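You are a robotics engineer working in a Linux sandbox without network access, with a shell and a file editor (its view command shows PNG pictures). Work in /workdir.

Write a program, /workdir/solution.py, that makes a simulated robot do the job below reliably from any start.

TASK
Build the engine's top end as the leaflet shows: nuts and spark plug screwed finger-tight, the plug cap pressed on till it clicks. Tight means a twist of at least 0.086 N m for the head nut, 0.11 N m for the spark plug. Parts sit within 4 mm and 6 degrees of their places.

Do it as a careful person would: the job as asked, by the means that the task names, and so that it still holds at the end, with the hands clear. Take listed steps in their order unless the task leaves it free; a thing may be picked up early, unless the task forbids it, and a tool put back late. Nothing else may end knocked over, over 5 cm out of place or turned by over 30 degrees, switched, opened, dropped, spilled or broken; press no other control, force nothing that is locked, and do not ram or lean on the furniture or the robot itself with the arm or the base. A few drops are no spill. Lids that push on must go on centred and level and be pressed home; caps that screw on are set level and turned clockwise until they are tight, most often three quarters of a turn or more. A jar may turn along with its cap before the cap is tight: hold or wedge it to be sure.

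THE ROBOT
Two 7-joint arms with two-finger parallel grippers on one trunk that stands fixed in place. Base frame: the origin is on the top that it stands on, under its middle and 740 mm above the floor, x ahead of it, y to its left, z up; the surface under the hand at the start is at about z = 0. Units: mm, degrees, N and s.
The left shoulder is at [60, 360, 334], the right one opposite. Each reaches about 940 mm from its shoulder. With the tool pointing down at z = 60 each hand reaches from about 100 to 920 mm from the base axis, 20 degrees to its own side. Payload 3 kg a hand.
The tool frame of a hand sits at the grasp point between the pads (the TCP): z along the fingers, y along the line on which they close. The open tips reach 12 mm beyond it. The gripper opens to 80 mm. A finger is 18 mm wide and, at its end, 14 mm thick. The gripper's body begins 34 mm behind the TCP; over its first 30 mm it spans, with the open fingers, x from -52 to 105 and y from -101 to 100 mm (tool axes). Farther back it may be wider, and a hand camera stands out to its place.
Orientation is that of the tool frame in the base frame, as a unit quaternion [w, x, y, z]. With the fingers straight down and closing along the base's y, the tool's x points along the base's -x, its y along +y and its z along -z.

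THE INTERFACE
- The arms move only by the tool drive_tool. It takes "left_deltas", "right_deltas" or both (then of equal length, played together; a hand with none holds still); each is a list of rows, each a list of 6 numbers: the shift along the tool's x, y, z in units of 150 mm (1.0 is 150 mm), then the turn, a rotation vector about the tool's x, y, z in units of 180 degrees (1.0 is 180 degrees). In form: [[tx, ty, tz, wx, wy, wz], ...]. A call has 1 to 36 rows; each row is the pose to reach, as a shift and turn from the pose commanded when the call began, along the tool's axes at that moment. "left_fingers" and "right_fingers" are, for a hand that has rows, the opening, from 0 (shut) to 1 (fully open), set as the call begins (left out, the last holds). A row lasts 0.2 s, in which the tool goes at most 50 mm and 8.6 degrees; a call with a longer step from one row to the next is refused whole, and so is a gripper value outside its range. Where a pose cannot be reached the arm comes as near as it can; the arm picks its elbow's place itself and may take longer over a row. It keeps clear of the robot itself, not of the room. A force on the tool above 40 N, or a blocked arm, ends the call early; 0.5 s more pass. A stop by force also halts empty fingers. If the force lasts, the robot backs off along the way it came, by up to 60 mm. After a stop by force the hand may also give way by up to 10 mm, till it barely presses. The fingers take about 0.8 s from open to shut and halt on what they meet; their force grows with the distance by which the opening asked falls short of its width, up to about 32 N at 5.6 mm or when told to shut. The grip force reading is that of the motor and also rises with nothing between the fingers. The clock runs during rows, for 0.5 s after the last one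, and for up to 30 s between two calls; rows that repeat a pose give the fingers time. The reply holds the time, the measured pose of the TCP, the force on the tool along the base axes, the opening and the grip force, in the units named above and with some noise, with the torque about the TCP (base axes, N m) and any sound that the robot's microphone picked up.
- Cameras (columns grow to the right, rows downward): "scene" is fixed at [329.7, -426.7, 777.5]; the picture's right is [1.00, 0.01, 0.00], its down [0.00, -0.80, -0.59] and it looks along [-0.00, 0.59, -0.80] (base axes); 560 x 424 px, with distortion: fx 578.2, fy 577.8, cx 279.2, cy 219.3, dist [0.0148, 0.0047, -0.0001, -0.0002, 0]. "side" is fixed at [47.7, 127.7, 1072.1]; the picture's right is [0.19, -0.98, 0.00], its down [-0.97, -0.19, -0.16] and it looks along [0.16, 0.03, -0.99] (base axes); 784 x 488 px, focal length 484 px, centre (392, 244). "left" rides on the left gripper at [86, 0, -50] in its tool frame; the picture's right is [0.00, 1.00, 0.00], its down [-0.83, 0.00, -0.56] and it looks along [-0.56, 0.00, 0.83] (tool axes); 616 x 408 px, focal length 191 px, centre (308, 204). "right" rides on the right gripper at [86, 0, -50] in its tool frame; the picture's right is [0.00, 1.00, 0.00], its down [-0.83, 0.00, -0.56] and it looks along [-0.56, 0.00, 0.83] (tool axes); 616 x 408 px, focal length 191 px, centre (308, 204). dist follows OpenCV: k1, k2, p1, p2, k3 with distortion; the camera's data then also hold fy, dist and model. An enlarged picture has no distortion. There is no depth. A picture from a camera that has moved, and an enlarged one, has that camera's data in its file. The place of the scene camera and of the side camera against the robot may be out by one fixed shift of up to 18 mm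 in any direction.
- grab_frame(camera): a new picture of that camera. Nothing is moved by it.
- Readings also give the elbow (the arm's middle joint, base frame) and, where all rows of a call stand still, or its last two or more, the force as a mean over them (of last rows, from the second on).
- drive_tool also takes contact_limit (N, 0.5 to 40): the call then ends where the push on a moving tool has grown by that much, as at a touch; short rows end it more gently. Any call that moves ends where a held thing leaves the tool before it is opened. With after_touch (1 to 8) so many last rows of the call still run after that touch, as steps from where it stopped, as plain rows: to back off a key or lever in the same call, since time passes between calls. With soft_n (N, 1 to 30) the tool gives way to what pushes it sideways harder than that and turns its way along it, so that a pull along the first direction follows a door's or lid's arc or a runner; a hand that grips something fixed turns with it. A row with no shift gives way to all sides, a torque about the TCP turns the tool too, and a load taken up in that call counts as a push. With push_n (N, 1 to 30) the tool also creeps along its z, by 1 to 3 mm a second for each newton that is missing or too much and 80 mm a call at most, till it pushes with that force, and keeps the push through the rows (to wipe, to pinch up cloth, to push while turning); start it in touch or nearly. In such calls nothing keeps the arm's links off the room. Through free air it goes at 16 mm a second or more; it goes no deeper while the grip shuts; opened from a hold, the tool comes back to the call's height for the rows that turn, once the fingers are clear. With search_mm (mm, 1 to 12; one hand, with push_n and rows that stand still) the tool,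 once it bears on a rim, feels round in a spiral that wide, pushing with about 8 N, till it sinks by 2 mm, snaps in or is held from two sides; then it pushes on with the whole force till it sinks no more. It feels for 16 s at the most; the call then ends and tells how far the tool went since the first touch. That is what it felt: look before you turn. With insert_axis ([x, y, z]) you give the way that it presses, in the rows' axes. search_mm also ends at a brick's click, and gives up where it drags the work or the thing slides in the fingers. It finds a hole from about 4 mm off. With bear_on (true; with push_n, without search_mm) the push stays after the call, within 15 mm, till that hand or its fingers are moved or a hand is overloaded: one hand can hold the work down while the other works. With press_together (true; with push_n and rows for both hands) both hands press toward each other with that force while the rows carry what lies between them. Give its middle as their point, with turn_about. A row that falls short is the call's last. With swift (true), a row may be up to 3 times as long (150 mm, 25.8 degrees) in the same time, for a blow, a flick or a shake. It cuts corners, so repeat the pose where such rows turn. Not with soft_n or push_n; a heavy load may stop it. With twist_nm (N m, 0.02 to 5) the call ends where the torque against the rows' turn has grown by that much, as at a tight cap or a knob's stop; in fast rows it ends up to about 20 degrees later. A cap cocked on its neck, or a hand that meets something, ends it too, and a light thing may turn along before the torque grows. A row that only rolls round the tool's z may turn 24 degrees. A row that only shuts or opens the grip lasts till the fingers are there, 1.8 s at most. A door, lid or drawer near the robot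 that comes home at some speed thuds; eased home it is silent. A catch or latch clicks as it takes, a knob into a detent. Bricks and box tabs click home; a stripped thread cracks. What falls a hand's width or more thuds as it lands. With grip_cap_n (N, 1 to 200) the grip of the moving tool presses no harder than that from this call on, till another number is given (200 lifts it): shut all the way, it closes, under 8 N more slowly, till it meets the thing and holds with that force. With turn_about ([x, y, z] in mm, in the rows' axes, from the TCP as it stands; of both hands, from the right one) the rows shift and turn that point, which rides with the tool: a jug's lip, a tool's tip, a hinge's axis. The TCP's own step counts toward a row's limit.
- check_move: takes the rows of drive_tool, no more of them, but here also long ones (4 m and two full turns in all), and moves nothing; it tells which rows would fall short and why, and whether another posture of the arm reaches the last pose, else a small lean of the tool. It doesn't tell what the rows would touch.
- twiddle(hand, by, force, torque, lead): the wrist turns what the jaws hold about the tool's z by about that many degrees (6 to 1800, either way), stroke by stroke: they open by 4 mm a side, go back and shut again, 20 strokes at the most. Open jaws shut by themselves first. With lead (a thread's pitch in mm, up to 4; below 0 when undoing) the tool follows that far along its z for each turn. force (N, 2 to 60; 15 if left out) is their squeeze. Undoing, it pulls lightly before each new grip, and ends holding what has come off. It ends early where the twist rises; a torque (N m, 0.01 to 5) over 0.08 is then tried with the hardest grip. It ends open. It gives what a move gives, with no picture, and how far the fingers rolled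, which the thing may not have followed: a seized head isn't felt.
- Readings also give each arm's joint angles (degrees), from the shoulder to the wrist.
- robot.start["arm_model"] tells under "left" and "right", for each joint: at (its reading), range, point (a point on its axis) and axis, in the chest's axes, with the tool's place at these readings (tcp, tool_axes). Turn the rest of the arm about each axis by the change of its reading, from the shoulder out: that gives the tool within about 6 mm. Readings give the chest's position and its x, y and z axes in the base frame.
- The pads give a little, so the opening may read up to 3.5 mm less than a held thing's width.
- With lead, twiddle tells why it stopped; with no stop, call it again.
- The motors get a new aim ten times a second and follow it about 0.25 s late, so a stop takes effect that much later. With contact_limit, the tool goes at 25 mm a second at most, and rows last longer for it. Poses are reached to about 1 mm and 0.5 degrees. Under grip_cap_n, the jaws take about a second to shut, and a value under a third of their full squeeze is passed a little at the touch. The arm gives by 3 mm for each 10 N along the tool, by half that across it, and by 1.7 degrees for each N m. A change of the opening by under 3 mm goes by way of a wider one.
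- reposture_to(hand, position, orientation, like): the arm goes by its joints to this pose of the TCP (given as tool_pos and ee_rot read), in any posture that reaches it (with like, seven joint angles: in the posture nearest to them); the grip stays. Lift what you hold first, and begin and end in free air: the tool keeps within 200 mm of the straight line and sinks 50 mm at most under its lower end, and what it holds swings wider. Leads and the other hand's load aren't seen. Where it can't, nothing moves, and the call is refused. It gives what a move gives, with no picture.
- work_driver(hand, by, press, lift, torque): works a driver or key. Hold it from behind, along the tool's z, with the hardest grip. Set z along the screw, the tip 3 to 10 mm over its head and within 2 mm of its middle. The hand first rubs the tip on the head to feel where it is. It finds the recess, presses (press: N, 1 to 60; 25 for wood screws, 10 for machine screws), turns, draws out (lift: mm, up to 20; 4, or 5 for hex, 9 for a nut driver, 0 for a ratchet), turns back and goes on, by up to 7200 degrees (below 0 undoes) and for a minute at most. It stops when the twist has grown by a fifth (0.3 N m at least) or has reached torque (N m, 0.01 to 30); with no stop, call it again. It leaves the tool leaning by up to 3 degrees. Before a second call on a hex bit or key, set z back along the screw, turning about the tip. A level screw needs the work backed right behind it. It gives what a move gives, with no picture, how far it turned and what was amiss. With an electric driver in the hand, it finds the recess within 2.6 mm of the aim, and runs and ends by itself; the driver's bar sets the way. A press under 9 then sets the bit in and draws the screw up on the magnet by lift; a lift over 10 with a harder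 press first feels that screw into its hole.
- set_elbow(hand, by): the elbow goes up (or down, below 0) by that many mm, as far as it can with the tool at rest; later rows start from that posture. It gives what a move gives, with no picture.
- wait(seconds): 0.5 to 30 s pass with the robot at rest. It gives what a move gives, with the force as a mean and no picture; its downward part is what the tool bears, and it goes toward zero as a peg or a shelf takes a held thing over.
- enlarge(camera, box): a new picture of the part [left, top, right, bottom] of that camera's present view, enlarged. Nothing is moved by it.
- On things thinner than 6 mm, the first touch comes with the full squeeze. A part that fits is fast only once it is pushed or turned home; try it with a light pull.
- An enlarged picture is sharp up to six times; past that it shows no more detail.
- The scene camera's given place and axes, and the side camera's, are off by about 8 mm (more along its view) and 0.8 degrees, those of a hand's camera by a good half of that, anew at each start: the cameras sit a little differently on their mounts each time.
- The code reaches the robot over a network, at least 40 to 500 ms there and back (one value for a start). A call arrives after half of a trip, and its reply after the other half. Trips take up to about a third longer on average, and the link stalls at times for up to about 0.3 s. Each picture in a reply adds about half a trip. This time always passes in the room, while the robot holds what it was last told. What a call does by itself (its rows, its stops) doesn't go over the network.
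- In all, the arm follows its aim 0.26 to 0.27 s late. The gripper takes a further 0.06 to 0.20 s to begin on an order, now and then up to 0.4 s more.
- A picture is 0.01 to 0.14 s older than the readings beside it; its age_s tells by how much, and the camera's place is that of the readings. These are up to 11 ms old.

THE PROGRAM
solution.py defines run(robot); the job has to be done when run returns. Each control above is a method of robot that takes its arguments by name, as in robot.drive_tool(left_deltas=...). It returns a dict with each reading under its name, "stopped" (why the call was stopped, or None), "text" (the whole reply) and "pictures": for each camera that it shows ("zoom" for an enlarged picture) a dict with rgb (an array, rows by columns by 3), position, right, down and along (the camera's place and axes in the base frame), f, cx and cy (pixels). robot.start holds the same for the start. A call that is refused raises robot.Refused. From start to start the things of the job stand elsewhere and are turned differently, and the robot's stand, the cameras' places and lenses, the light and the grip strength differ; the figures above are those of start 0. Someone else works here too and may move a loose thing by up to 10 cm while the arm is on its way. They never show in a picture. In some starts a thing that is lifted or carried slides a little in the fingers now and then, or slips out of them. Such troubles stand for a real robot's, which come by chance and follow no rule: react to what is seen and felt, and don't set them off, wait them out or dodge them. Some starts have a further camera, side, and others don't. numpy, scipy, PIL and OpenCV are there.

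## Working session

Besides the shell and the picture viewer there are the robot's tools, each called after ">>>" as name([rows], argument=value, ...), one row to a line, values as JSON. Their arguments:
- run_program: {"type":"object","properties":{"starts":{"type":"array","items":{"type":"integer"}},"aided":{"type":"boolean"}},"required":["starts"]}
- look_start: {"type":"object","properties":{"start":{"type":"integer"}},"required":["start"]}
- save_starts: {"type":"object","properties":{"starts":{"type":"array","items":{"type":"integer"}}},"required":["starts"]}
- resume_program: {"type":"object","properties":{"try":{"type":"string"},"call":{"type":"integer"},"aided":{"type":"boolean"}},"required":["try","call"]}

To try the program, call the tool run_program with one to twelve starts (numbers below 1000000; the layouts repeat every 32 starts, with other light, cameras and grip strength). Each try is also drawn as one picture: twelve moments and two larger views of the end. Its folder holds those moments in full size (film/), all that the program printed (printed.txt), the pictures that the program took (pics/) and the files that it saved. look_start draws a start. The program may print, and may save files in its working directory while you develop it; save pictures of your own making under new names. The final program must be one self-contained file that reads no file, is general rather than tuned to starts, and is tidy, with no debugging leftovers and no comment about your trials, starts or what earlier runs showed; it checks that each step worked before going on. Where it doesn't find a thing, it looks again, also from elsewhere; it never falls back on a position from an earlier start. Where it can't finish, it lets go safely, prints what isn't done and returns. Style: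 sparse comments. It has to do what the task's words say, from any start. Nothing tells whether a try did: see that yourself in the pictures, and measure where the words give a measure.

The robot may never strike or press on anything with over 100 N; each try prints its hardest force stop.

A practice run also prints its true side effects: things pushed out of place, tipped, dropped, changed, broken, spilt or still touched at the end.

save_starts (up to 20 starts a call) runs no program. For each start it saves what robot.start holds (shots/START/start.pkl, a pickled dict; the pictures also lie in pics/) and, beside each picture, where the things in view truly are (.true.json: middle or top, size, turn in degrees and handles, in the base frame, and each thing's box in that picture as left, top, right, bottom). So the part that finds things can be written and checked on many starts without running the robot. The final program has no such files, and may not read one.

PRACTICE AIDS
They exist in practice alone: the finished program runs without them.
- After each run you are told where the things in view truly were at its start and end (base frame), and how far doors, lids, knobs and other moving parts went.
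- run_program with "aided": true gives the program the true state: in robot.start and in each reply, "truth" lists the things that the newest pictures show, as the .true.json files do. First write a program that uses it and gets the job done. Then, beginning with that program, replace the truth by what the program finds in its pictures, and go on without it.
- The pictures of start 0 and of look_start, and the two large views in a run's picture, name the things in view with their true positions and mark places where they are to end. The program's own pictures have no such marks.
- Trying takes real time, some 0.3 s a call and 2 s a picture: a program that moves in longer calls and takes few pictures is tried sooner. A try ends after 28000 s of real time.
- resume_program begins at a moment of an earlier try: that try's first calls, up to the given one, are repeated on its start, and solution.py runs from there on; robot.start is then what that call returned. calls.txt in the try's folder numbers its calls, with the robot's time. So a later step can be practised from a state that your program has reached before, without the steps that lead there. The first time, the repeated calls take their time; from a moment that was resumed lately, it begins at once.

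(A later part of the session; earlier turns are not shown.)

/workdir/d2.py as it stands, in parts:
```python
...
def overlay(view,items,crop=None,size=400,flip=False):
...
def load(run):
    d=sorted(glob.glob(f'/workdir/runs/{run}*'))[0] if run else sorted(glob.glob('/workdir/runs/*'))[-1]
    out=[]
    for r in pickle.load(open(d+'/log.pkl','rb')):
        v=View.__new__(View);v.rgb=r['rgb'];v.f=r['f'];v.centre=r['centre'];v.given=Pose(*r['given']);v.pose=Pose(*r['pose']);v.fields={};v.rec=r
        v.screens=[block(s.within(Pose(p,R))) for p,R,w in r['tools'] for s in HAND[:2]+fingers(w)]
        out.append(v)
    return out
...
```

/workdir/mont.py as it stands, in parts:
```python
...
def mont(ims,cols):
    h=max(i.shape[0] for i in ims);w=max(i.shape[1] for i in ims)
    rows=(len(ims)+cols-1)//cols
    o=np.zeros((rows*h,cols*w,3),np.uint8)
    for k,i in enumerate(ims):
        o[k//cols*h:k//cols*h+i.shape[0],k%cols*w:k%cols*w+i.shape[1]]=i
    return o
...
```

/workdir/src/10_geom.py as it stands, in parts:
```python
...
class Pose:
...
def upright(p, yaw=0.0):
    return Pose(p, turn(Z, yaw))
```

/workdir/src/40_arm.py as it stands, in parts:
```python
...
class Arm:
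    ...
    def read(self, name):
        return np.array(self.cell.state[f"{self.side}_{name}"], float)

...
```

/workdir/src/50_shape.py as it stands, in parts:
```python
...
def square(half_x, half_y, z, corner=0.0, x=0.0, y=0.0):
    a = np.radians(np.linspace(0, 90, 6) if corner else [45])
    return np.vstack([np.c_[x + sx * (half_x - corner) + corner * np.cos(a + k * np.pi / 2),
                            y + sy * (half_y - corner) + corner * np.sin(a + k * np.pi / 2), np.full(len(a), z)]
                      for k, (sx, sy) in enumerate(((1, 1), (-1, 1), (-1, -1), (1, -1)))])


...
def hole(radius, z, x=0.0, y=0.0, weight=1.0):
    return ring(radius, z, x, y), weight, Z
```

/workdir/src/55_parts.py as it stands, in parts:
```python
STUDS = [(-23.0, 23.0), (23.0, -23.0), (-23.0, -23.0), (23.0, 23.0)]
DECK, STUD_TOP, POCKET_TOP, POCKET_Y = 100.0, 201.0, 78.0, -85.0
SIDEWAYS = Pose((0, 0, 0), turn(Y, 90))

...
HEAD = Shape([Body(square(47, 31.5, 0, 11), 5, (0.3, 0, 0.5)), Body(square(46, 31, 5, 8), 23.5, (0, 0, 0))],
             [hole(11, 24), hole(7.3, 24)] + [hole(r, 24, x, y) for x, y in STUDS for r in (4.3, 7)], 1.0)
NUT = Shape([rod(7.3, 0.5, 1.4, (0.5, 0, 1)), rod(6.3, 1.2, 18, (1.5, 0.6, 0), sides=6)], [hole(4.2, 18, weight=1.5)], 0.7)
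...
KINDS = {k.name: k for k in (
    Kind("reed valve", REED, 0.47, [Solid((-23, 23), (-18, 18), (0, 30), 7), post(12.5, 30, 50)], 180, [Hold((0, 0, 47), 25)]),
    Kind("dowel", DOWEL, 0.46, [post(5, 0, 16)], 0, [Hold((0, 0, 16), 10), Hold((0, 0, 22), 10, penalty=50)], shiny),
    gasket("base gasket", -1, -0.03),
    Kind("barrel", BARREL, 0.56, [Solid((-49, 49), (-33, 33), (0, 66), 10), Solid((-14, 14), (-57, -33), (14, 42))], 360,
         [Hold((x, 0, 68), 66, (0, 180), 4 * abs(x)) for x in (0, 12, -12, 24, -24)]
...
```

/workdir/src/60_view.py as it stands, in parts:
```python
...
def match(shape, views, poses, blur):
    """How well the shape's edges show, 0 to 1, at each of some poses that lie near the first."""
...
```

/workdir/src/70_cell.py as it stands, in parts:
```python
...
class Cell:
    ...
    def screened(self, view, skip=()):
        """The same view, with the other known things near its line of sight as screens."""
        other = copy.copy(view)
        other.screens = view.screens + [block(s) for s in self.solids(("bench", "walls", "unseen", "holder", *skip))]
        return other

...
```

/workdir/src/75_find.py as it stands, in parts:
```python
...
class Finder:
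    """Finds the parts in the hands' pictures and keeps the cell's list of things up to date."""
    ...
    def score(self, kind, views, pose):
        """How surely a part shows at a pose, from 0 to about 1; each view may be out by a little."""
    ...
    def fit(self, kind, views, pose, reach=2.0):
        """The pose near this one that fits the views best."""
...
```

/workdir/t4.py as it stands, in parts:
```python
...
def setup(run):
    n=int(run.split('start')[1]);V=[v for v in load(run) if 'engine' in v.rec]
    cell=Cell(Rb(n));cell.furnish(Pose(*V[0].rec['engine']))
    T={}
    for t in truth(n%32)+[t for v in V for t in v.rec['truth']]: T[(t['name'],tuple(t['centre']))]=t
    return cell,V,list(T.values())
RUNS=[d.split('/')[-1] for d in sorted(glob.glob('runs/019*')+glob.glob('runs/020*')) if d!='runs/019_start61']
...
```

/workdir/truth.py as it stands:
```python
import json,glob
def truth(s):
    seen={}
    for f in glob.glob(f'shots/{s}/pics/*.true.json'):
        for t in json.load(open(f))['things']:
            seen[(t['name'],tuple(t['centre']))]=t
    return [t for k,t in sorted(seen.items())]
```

```bash
cd /workdir && for r in 012 013 014 015 016 017; do echo == $r; cut -c1-330 runs/${r}_*/printed.txt | sed "s/\['stopped'.*//" | tail -42; done | cut -c1-260 | tail -150
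```

```text
[249]   inhand [ 1.14 -0.7   0.03  0.02  0.28 -0.14] [0.57]
[253]   aligned [ -0.38  -0.32 202.95]
[255]  to 180: foot [ -0.48  -0.12 179.65] p [ -0.98   0.45 247.35] F [-0.2  0.2 -6.9] T [ 0.01  0.01 -0.02] w 66.0 39.6 | []
[257]  to 140: foot [ -0.18  -0.23 139.85] p [ -0.68   0.35 207.55] F [ 0.7 -0.1 -5.8] T [-0.02 -0.03  0.  ] w 66.0 38.8 | []
[258]  to 120: foot [ -0.29  -0.43 119.95] p [ -0.88   0.05 187.65] F [ 0.5  0.2 -5.7] T [-0.03  0.    0.  ] w 66.0 39.3 | []
[260]  to 98: foot [ -0.29   0.07 100.05] p [ -0.98   0.65 167.75] F [-0.3  0.6 -1.1] T [-0.09 -0.07 -0.01] w 66.0 39.5 | []
[262]  open p [ -0.88   0.35 168.05] F [ 0.  -1.1  0. ] T [-0.01  0.03  0.01] w 79.8 0.1 | []
[263]  up p [ -1.28   0.65 225.25] F [0.2 0.8 0.1] T [-0.02  0.01  0.01] w 79.8 0.1 | []
[('hollow dowel', [297.0, 132.0, 101.0], -112.0, 0), ('cylinder barrel', [308.0, 155.0, 133.0], -90.0, 0), ('reed valve', [320.0, 70.0, 79.0], -90.0, 0)]
checkpoint 189 5
[270] head gasket right 0 seen [ 0.97 -0.38 -0.11 -0.   -0.    0.14]
[273]  at [-0.27 -0.22 90.41]
[275]  grip p [-74.9  144.69 117.25] F [ 1.7 -0.4 -0.7] T [ 0.03  0.03 -0.01] w 0.0 30.4 | []
[276]  lifted p [-74.9  144.99 166.85] F [ 0.  -0.1 -0.1] T [ 0.06 -0.02 -0.02] w 0.0 30.3 | []
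[276] [-0.18 -0.05 -0.04]
[282]   reg [-0.    0.1   0.07] 0.26157521527526867
[282]   inhand [ 0.55 -0.29  1.24  2.07  1.35 -1.75] [0.04]
[283]   aligned [  0.24   0.34 202.98]
[286]  to 162: foot [  0.3    0.41 161.98] p [ -0.28   0.65 262.55] F [-0.5  0.4 -0.6] T [0.   0.01 0.  ] w 0.0 30.6 | []
[287]  open p [ -0.18   0.75 262.75] F [-0.2  0.8  0.4] T [0.01 0.   0.02] w 70.6 0.1 | []
[288]  up p [  1.51  -1.06 323.15] F [-0.5 -0.5 -0.4] T [ 0.05 -0.03 -0.01] w 70.6 0.0 | []
[('hollow dowel', [297.0, 132.0, 101.0], -112.0, 0), ('cylinder barrel', [308.0, 155.0, 133.0], -90.0, 0), ('reed valve', [320.0, 70.0, 79.0], -90.0, 0)]
checkpoint 211 6
[296] head left 0 seen [-0.11  0.53  0.14  0.   -0.   -0.25]
[301]  at [ 0.11 -0.33  0.16]
[303]  grip p [ 45.91 302.83  17.74] F [-0.9 -1.   2.7] T [0.35 0.   0.06] w 66.1 38.6 | []
[304]  lifted p [ 44.41 302.83  68.04] F [-0.4  0.  -2.3] T [-0.06  0.02  0.04] w 66.1 38.1 | []
[304] [-0.09 -0.36 -2.76]
[316]   reg [0.16 0.68 0.47] 0.06510822816002292
[316]   inhand [ 0.93 -0.67 -0.31  0.08 -0.01  0.03] [0.48]
[317]   aligned [  0.29   0.57 202.99]
[319]  to 166: foot [ -0.31   0.87 166.89] p [ -0.79   1.88 183.74] F [ 0.4 -0.4 -2.5] T [-0.01  0.    0.03] w 66.1 39.2 | ["stopped in row 7 (left hand): the force on the tool changed by as much as was asked; the commanded pose now lies on the row's line, as 
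[336]  search: foot [ -1.13   1.05 166.59] p [ -1.39   2.08 183.44] F [ 1.5 -3.5  1.8] T [ 0.06 -0.2  -0.03] w 66.1 39.1 | ['the left tool went since the first touch: [-1.1, 0.4, -0.3]']
[338]  open p [ -1.39   2.08 183.44] F [-0.4 -0.7 -0.5] T [ 0.02  0.01 -0.02] w 80.0 0.1 | []
[340]  up p [ -2.09   2.78 243.24] F [ 0.3  0.2 -0.9] T [0.04 0.03 0.02] w 80.0 0.0 | []
[('hollow dowel', [297.0, 132.0, 101.0], -112.0, 0), ('cylinder barrel', [309.0, 155.0, 133.0], -90.0, 0), ('cylinder head', [319.0, 156.0, 178.0], 90.0, 0), ('reed valve', [320.0, 70.0, 79.0], -90.0, 0)]
checkpoint 236 7
== 013
time_s: 101.7
left_tool_pos: [238.5, 295.0, 696.9]
left_ee_rot: [-0.001, 0.0, 1.0, 0.0]
left_wrist_force: [0.6, 1.4, -0.1]
left_ft_torque: [-0.01, 0.01, 0.0]
left_grip_width: 79.7
left_gripper_force: 0.0
left_joint angles: [20.0, -44.9, 0.0, 99.9, 0.0, 125.1, 20.0]
left_elbow: [-96.9, 414.1, 618.2]
right_tool_pos: [173.0, 225.2, 118.9]
right_ee_rot: [-0.001, 0.998, 0.062, -0.001]
right_wrist_force: [-0.2, -0.4, -0.5]
right_ft_torque: [0.01, 0.0, 0.0]
right_grip_width: 23.5
right_gripper_force: 0.1
right_joint angles: [76.8, 25.7, 2.2, 117.4, -1.3, 36.8, -107.2]
right_elbow: [105.5, -149.8, 583.7]
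right hand out of reach, approached as far as the arm can: row 7 (row 7: the arm would meet the robot's body; short by 33.0 mm and 0.0 degrees)
right joints allow a turn about the tool's z of: [140.0, -110.0]
chest position: [-0.2, 0.1, 334.0]
chest axes: [[1.0, 0.0, 0.0], [0.0, 1.0, 0.0], [0.0, 0.0, 1.0]]
[ 20.  -44.9   0.   99.9   0.  125.1  20. ] [  76.8   25.7    2.2  117.4   -1.3   36.8 -107.2] [173.  225.2 118.9] [  -0.17    0.17 -172.89]
right hand would fall short: row 1, 2, 3, 4, 5, 6, 7, 8, 9, 10 (row 1: the arm would meet the robot's body; short by 10.0 mm and 0.0 degrees; no clear posture reaches the last pose from here; it does with the tool turned by [-2.0, 15.0, 0.0] degrees about the 
== 014
Traceback (most recent call last):
  File "solution.py", line 1028, in run
    L.travel(vec(-45,-50,0,50,0,180,0))
    ~~~~~~~~^^^^^^^^^^^^^^^^^^^^^^^^^^^
  File "solution.py", line 365, in travel
    reply = self.cell.call("reposture_to", hand=self.side, position=pose.p.tolist(), like=q.tolist(),
  File "solution.py", line 1004, in call
    return _call(self,control,**a)
  File "solution.py", line 730, in call
    raise Failed(f"{control} was refused: {refusal}") from None
<run_path>.Failed: reposture_to was refused: it found no way there; nothing moved
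== 015
[ 20.  -44.9   0.   99.9   0.  125.2  20. ] [ 54.  -15.5  -2.6 133.   -0.9  62.3  51.8] [238.4 295.  696.9]
yaw 0 az 0 z20:209 z70:202 z120:175( would meet the other arm) z170:175( would meet the other arm) z250:188( would meet the other arm) z350:310(the arm is stretched) z450:310( would meet the other arm)
yaw 0 az -45 z20:161 z70:161 z120:134 z170:121( would meet the other arm) z250:168( would meet the other arm) z350:148( would meet the other arm) z450:256( would meet the other arm)
yaw 0 az -90 z20:310 z70:256 z120:175( would meet the other arm) z170:283 z250:229( would meet the other arm) z350:215( would meet the other arm) z450:Noneevery row is in reach
yaw 90 az 0 z20:202 z70:202 z120:168( would meet the other arm) z170:168( would meet the other arm) z250:181( would meet the other arm) z350:310(the arm is stretched) z450:310( would meet the other arm)
yaw 90 az -45 z20:161 z70:161 z120:141( would meet the other arm) z170:141( would meet the other arm) z250:168( would meet the other arm) z350:154( would meet the other arm) z450:256( would meet the other arm)
yaw 90 az -90 z20:310 z70:168( would meet the other arm) z120:175( would meet the other arm) z170:175( would meet the other arm) z250:181( would meet the other arm) z350:168( would meet the other arm) z450:Noneevery row is in reach
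yaw 180 az 0 z20:0the arm would meet the robot's body z70:0the arm would meet the robot's body z120:0the arm would meet the robot's body z170:0the arm would meet the robot's body z250:0the arm would meet the robot's body z350:0the arm would meet the robot's bo
yaw 180 az -45 z20:0the arm would meet the robot's body z70:0the arm would meet the robot's body z120:0the arm would meet the robot's body z170:0the arm would meet the robot's body z250:0the arm would meet the robot's body z350:0the arm would meet the robot's 
yaw 180 az -90 z20:0the arm would meet the robot's body z70:0the arm would meet the robot's body z120:0the arm would meet the robot's body z170:0the arm would meet the robot's body z250:0the arm would meet the robot's body z350:0the arm would meet the robot's 
yaw -90 az 0 z20:310 z70:310 z120:310 z170:310 z250:310 z350:310(nd (1 is at the shoulder)) z450:0the arm would meet the other arm
yaw -90 az -45 z20:283 z70:296 z120:310 z170:310 z250:310 z350:310 z450:0the arm would meet the other arm
yaw -90 az -90 z20:310 z70:310 z120:310 z170:310 z250:310 z350:310 z450:0the arm would meet the other arm
pole yaw 0 az 0 z20:138 z70:111 z120:104 z170:91 z250:77 z350:50 z450:30
pole yaw 0 az 45 z20:77 z70:57 z120:37 z170:30 z250:37 z350:37 z450:30
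pole yaw 0 az -45 z20:131 z70:260(nd (1 is at the shoulder)) z120:260(nd (1 is at the shoulder)) z170:260 z250:91 z350:37 z450:37
pole yaw 90 az 0 z20:131 z70:111 z120:98 z170:91 z250:71 z350:50 z450:30
pole yaw 90 az 45 z20:77 z70:57 z120:50 z170:50 z250:50 z350:44 z450:30
pole yaw 90 az -45 z20:77 z70:260(nd (1 is at the shoulder)) z120:260(nd (1 is at the shoulder)) z170:260 z250:91 z350:44 z450:30
pole yaw 180 az 0 z20:0the arm would meet the robot's body z70:0the arm would meet the robot's body z120:0the arm would meet the robot's body z170:0the arm would meet the robot's body z250:0the arm would meet the robot's body z350:0the arm would meet the robot
pole yaw 180 az 45 z20:0the arm would meet the robot's body z70:0the arm would meet the robot's body z120:0the arm would meet the robot's body z170:0the arm would meet the robot's body z250:0the arm would meet the robot's body z350:0the arm would meet the robo
pole yaw 180 az -45 z20:0the arm would meet the robot's body z70:0the arm would meet the robot's body z120:0the arm would meet the robot's body z170:0the arm would meet the robot's body z250:0the arm would meet the robot's body z350:0the arm would meet the rob
pole yaw -90 az 0 z20:145 z70:152 z120:165 z170:165 z250:159 z350:145 z450:131
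pole yaw -90 az 45 z20:260 z70:260 z120:260 z170:260 z250:260 z350:260 z450:260
pole yaw -90 az -45 z20:131 z70:260(nd (1 is at the shoulder)) z120:260(nd (1 is at the shoulder)) z170:260(nd (1 is at the shoulder)) z250:118(nd (1 is at the shoulder)) z350:98 z450:77
== 016
[ 60.8 -15.7  -9.  132.9  -2.7  62.5 -36.7]
[  6.3 -37.8   3.4 151.2   2.1  66.6   8.1]
== 017
[783]  twiddle 180 p [ -1.59  -0.05 232.25] F [0.2 0.1 0.8] T [-0.03  0.    0.02] w 19.5 0.1 | ['fingers rolled: 180.0', 'strokes: 2']
[('hollow dowel', [297.0, 132.0, 101.0], -112.0, 0), ('cylinder barrel', [309.0, 155.0, 133.0], -90.0, 0), ('cylinder head', [320.0, 155.0, 178.0], 88.0, 0), ('reed valve', [320.0, 70.0, 79.0], -90.0, 0), ('head nut', [297.0, 178.0, 202.0], 2.0, 0), ('head nut
[810]  twiddle 360 p [ -1.08   0.05 231.05] F [ 0.2 -0.7 -0.4] T [ 0.03  0.   -0.03] w 19.6 0.0 | ['fingers rolled: 360.0', 'strokes: 3']
[('hollow dowel', [297.0, 132.0, 101.0], -112.0, 0), ('cylinder barrel', [309.0, 155.0, 133.0], -90.0, 0), ('cylinder head', [320.0, 155.0, 178.0], 88.0, 0), ('reed valve', [320.0, 70.0, 79.0], -90.0, 0), ('head nut', [297.0, 178.0, 202.0], 2.0, 0), ('head nut
[859]  twiddle 720 p [ -0.39  -0.05 228.95] F [-0.2 -0.2 -0.1] T [-0.02  0.03  0.02] w 19.5 0.2 | ['fingers rolled: 720.0', 'strokes: 5']
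[('hollow dowel', [297.0, 132.0, 101.0], -112.0, 0), ('cylinder barrel', [309.0, 155.0, 133.0], -90.0, 0), ('cylinder head', [320.0, 155.0, 178.0], 89.0, 0), ('reed valve', [320.0, 70.0, 79.0], -90.0, 0), ('head nut', [297.0, 178.0, 202.0], 2.0, 0), ('head nut
[923]  twiddle 1800 p [ -1.08   0.55 226.75] F [ 0.3 -0.6 -1.2] T [ 0.02 -0.01 -0.01] w 20.5 0.1 | ['fingers rolled: 574.0', 'strokes: 7', 'stopped: the twist at the wrist rose to the torque asked for']
[('hollow dowel', [297.0, 132.0, 101.0], -112.0, 0), ('cylinder barrel', [309.0, 155.0, 133.0], -90.0, 0), ('cylinder head', [320.0, 155.0, 178.0], 91.0, 0), ('reed valve', [320.0, 70.0, 79.0], -90.0, 0), ('head nut', [297.0, 178.0, 202.0], 2.0, 0), ('head nut
[924]  open p [ -1.08   0.55 226.75] F [ 0.6  0.  -0.2] T [ 0.   -0.05  0.01] w 20.5 0.0 | []
[926]  up p [ -0.78   2.65 286.25] F [-0.4 -0.6 -0.6] T [0.02 0.01 0.01] w 20.5 0.1 | []
[('hollow dowel', [297.0, 132.0, 101.0], -112.0, 0), ('cylinder barrel', [309.0, 155.0, 133.0], -90.0, 0), ('cylinder head', [320.0, 155.0, 178.0], 91.0, 0), ('reed valve', [320.0, 70.0, 79.0], -90.0, 0), ('head nut', [297.0, 178.0, 202.0], 2.0, 0), ('head nut
checkpoint 337 10
[938] plug cap right 0 seen [ 0.53 -0.27  0.05 -0.   -0.   -0.08]
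[943]  at [-0.33 -0.13  0.55]
[944]  grip p [-184.85  -85.89   40.65] F [ 0.  -0.2  0.2] T [0.   0.01 0.  ] w 19.2 38.7 | []
[946]  lifted p [-185.35  -85.59   89.95] F [ 0.4 -0.2 -0.5] T [0.01 0.01 0.03] w 19.2 39.0 | []
[946] [ 0.17  0.07 -0.01]
[958]   reg [-0.02 -0.23 -0.04] 0.23942984505632978
[958]   inhand [-0.12  0.56  0.75  0.14  0.76  0.  ] [0.6]
[959]   aligned [  0.02   0.23 254.06]
[960]  to 200: foot [  0.7    0.24 238.76] p [  1.12   0.34 280.05] F [ 0.4 -1.   1. ] T [-0.02  0.04 -0.02] w 19.2 39.2 | ["stopped in row 4 (right hand): the force on the tool changed by as much as was asked; the commanded pose now lies on the row's line, as
[('hollow dowel', [297.0, 132.0, 101.0], -112.0, 0), ('cylinder barrel', [309.0, 155.0, 133.0], -90.0, 0), ('cylinder head', [320.0, 155.0, 178.0], 91.0, 0), ('reed valve', [320.0, 70.0, 79.0], -90.0, 0), ('head nut', [297.0, 178.0, 202.0], 2.0, 0), ('head nut
[962]  press [  0.4    0.04 237.16] p [  0.82   0.14 278.45] F [ 0.1 -0.1 -0.9] T [ 0.03  0.03 -0.03] w 19.2 39.3 | []
[('hollow dowel', [297.0, 132.0, 101.0], -112.0, 0), ('cylinder barrel', [309.0, 155.0, 133.0], -90.0, 0), ('cylinder head', [320.0, 155.0, 178.0], 91.0, 0), ('reed valve', [320.0, 70.0, 79.0], -90.0, 0), ('head nut', [297.0, 178.0, 202.0], 2.0, 0), ('head nut
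[963]  press [  0.2    0.04 235.86] p [  0.62   0.14 277.15] F [-0.4 -0.2 -0.8] T [-0.03  0.    0.  ] w 19.2 39.1 | []
[('hollow dowel', [297.0, 132.0, 101.0], -112.0, 0), ('cylinder barrel', [309.0, 155.0, 133.0], -90.0, 0), ('cylinder head', [320.0, 155.0, 178.0], 91.0, 0), ('reed valve', [320.0, 70.0, 79.0], -90.0, 0), ('head nut', [297.0, 178.0, 202.0], 2.0, 0), ('head nut
[964]  press [  0.32   0.13 234.76] p [  0.72   0.14 276.05] F [ 0.7  0.5 -0.5] T [0.02 0.02 0.04] w 19.2 38.8 | []
[('hollow dowel', [297.0, 132.0, 101.0], -112.0, 0), ('cylinder barrel', [309.0, 155.0, 133.0], -90.0, 0), ('cylinder head', [320.0, 155.0, 178.0], 91.0, 0), ('reed valve', [320.0, 70.0, 79.0], -90.0, 0), ('head nut', [297.0, 178.0, 202.0], 2.0, 0), ('head nut
[965]  press [  0.12   0.33 233.26] p [  0.52   0.34 274.55] F [0.5 0.  0.7] T [0.01 0.   0.01] w 19.2 39.3 | []
[('hollow dowel', [297.0, 132.0, 101.0], -112.0, 0), ('cylinder barrel', [309.0, 155.0, 133.0], -90.0, 0), ('cylinder head', [320.0, 155.0, 178.0], 91.0, 0), ('reed valve', [320.0, 70.0, 79.0], -90.0, 0), ('head nut', [297.0, 178.0, 202.0], 2.0, 0), ('head nut
[967]  press [  0.3    0.34 231.56] p [  0.72   0.44 272.85] F [ 0.1  0.2 -0.3] T [0.01 0.   0.01] w 19.2 39.0 | []
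[('hollow dowel', [297.0, 132.0, 101.0], -112.0, 0), ('cylinder barrel', [309.0, 155.0, 133.0], -90.0, 0), ('cylinder head', [320.0, 155.0, 178.0], 91.0, 0), ('reed valve', [320.0, 70.0, 79.0], -90.0, 0), ('head nut', [297.0, 178.0, 202.0], 2.0, 0), ('head nut
[968]  press [  0.12   0.33 230.06] p [  0.52   0.34 271.35] F [-0.9  0.1  0. ] T [ 0.01 -0.02  0.02] w 19.2 38.6 | []
[('hollow dowel', [297.0, 132.0, 101.0], -112.0, 0), ('cylinder barrel', [309.0, 155.0, 133.0], -90.0, 0), ('cylinder head', [320.0, 155.0, 178.0], 91.0, 0), ('reed valve', [320.0, 70.0, 79.0], -90.0, 0), ('head nut', [297.0, 178.0, 202.0], 2.0, 0), ('head nut
[969]  press [  0.4    0.54 228.66] p [  0.82   0.64 269.95] F [ 0.1 -0.1 -0.2] T [0.04 0.01 0.03] w 19.2 39.0 | []
[('hollow dowel', [297.0, 132.0, 101.0], -112.0, 0), ('cylinder barrel', [309.0, 155.0, 133.0], -90.0, 0), ('cylinder head', [320.0, 155.0, 178.0], 91.0, 0), ('reed valve', [320.0, 70.0, 79.0], -90.0, 0), ('head nut', [297.0, 178.0, 202.0], 2.0, 0), ('head nut
[970]  press [  0.12   0.63 226.46] p [  0.52   0.64 267.75] F [-0.2 -0.3  0.5] T [0.   0.01 0.02] w 19.2 39.4 | []
[('hollow dowel', [297.0, 132.0, 101.0], -112.0, 0), ('cylinder barrel', [309.0, 155.0, 133.0], -90.0, 0), ('cylinder head', [320.0, 155.0, 178.0], 91.0, 0), ('reed valve', [320.0, 70.0, 79.0], -90.0, 0), ('head nut', [297.0, 178.0, 202.0], 2.0, 0), ('head nut
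[972]  open p [  0.52   0.54 267.75] F [0.2 0.1 0.3] T [ 0.   -0.03 -0.03] w 26.1 0.0 | []
[973]  up p [  1.12   0.14 327.75] F [-0.1  1.   0.7] T [-0.01 -0.04  0.04] w 26.1 0.0 | []
[('hollow dowel', [297.0, 132.0, 101.0], -112.0, 0), ('cylinder barrel', [309.0, 155.0, 133.0], -90.0, 0), ('cylinder head', [320.0, 155.0, 178.0], 91.0, 0), ('reed valve', [320.0, 70.0, 79.0], -90.0, 0), ('head nut', [297.0, 178.0, 202.0], 2.0, 0), ('head nut
checkpoint 373 11
```

```bash
cd /workdir && python3 - <<'E'
import re
# ---- shapes: fins on the head
s=open('src/55_parts.py').read()
s=s.replace('''             [hole(11, 24), hole(7.3, 24)] + [hole(r, 24, x, y) for x, y in STUDS for r in (4.3, 7)], 1.0)''',
'''             [hole(11.3, 24), hole(7.3, 24)] + [hole(r, 24, x, y) for x, y in STUDS for r in (4.3, 7.2)]
             + [(square(1, half, 24, x=s * x, y=y), 0.5, Z) for s in (-1, 1) for x, y, half in FINS], 1.0)''')
s=s.replace('''SIDEWAYS =''','''FINS = [(4.4, 21.5, 10.5), (4.4, -21.5, 10.5), (13.3, 0, 32), (23, 0, 15.5), (31.3, 0, 32), (38.3, 0, 30.5), (45.7, 0, 25.5)]
SIDEWAYS =''')
open('src/55_parts.py','w').write(s)
E
cat > t5.py <<'E'
from t4 import *
ims=[]
for run in RUNS:
    cell,V,T=setup(run);F=Finder(cell);k=KINDS['head']
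    u=[t for t in T if t['name']=='cylinder head'][0];P=upright(u['centre'][:2]+[0],u['yaw'])
    V=[cell.screened(v) for v in V]
    Q=F.fit(k,V,P);Q2=F.fit(k,V,P@upright((0,0,0),90))
    print(run,Q.p-P.p,Q.yaw-P.yaw,F.score(k,V,Q)*k.usual,F.score(k,V,Q2)*k.usual)
for run in ('012','017','010'):
  for v in load(run):
    for n,p,R in v.rec['items']:
        if n=='head':
            P=Pose(p,R);Q=F.fit(k,[v],P);print(run,v.rec['tag'],Q.p-P.p,match(HEAD,[v],[Q],.3));ims.append(overlay(v,[(HEAD,Q)],1.1,500))
cv2.imwrite('v/a.png',mont(ims[:3],3))
E
OMP_NUM_THREADS=1 python3 t5.py
```

```text
019_start14 [ 0.6  -0.6  -0.87] 0.4078125155614316 0.5309315502475553 0.1532082858650068
019_start4 [ 0.72 -1.64 -0.7 ] -0.3292308873616605 0.5123596762450378 0.14960264268000648
019_start9 [-0.46 -0.24 -1.85] -0.11085573736923493 0.4942028227182507 0.15926393315593682
020_start1 [ 0.67 -0.79 -1.  ] 0.3498912558107463 0.5510505510763618 0.15730600130352673
020_start10 [-1.76 -0.01 -0.57] 0.09640881771477439 0.5301187283825965 0.15328824009198924
020_start11 [-1.4  -0.93 -1.28] 0.3836222215143863 0.522575529210207 0.1345172162989743
020_start13 [-0.79  0.88  0.08] 0.30986641800263914 0.5148039688781075 0.13137071805822226
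020_start16 [-0.02  0.55  0.19] 0.44437393065138053 0.29141372702535107 0.12078393587015913
020_start19 [-0.72 -0.88 -0.09] -0.08906775343430695 0.5451422780769812 0.1721614024413937
020_start22 [-0.24 -0.04 -0.62] 0.41169991817008267 0.5100115937149309 0.13316622141737508
020_start27 [-0.41  0.69  0.48] 0.33539758992404956 0.4904689727823462 0.13052906270303055
020_start28 [-0.45 -0.24 -1.05] -0.49060495776323876 0.5237298263762732 0.14229959906592574
020_start31 [-0.77  0.55 -0.43] 0.16267430380806758 0.5239032140185268 0.1656529385328463
020_start5 [-0.99 -1.1  -0.78] -0.2087501719332181 0.46673151379401373 0.13604695796652605
020_start61 [ 0.73 -0.33 -1.88] 0.4211617898360771 0.5935849119304029 0.20227733415608706
012 pick head [-0.24 -1.   -0.31] [0.63]
012 align head [-0.14 -1.75  0.1 ] [0.5]
```

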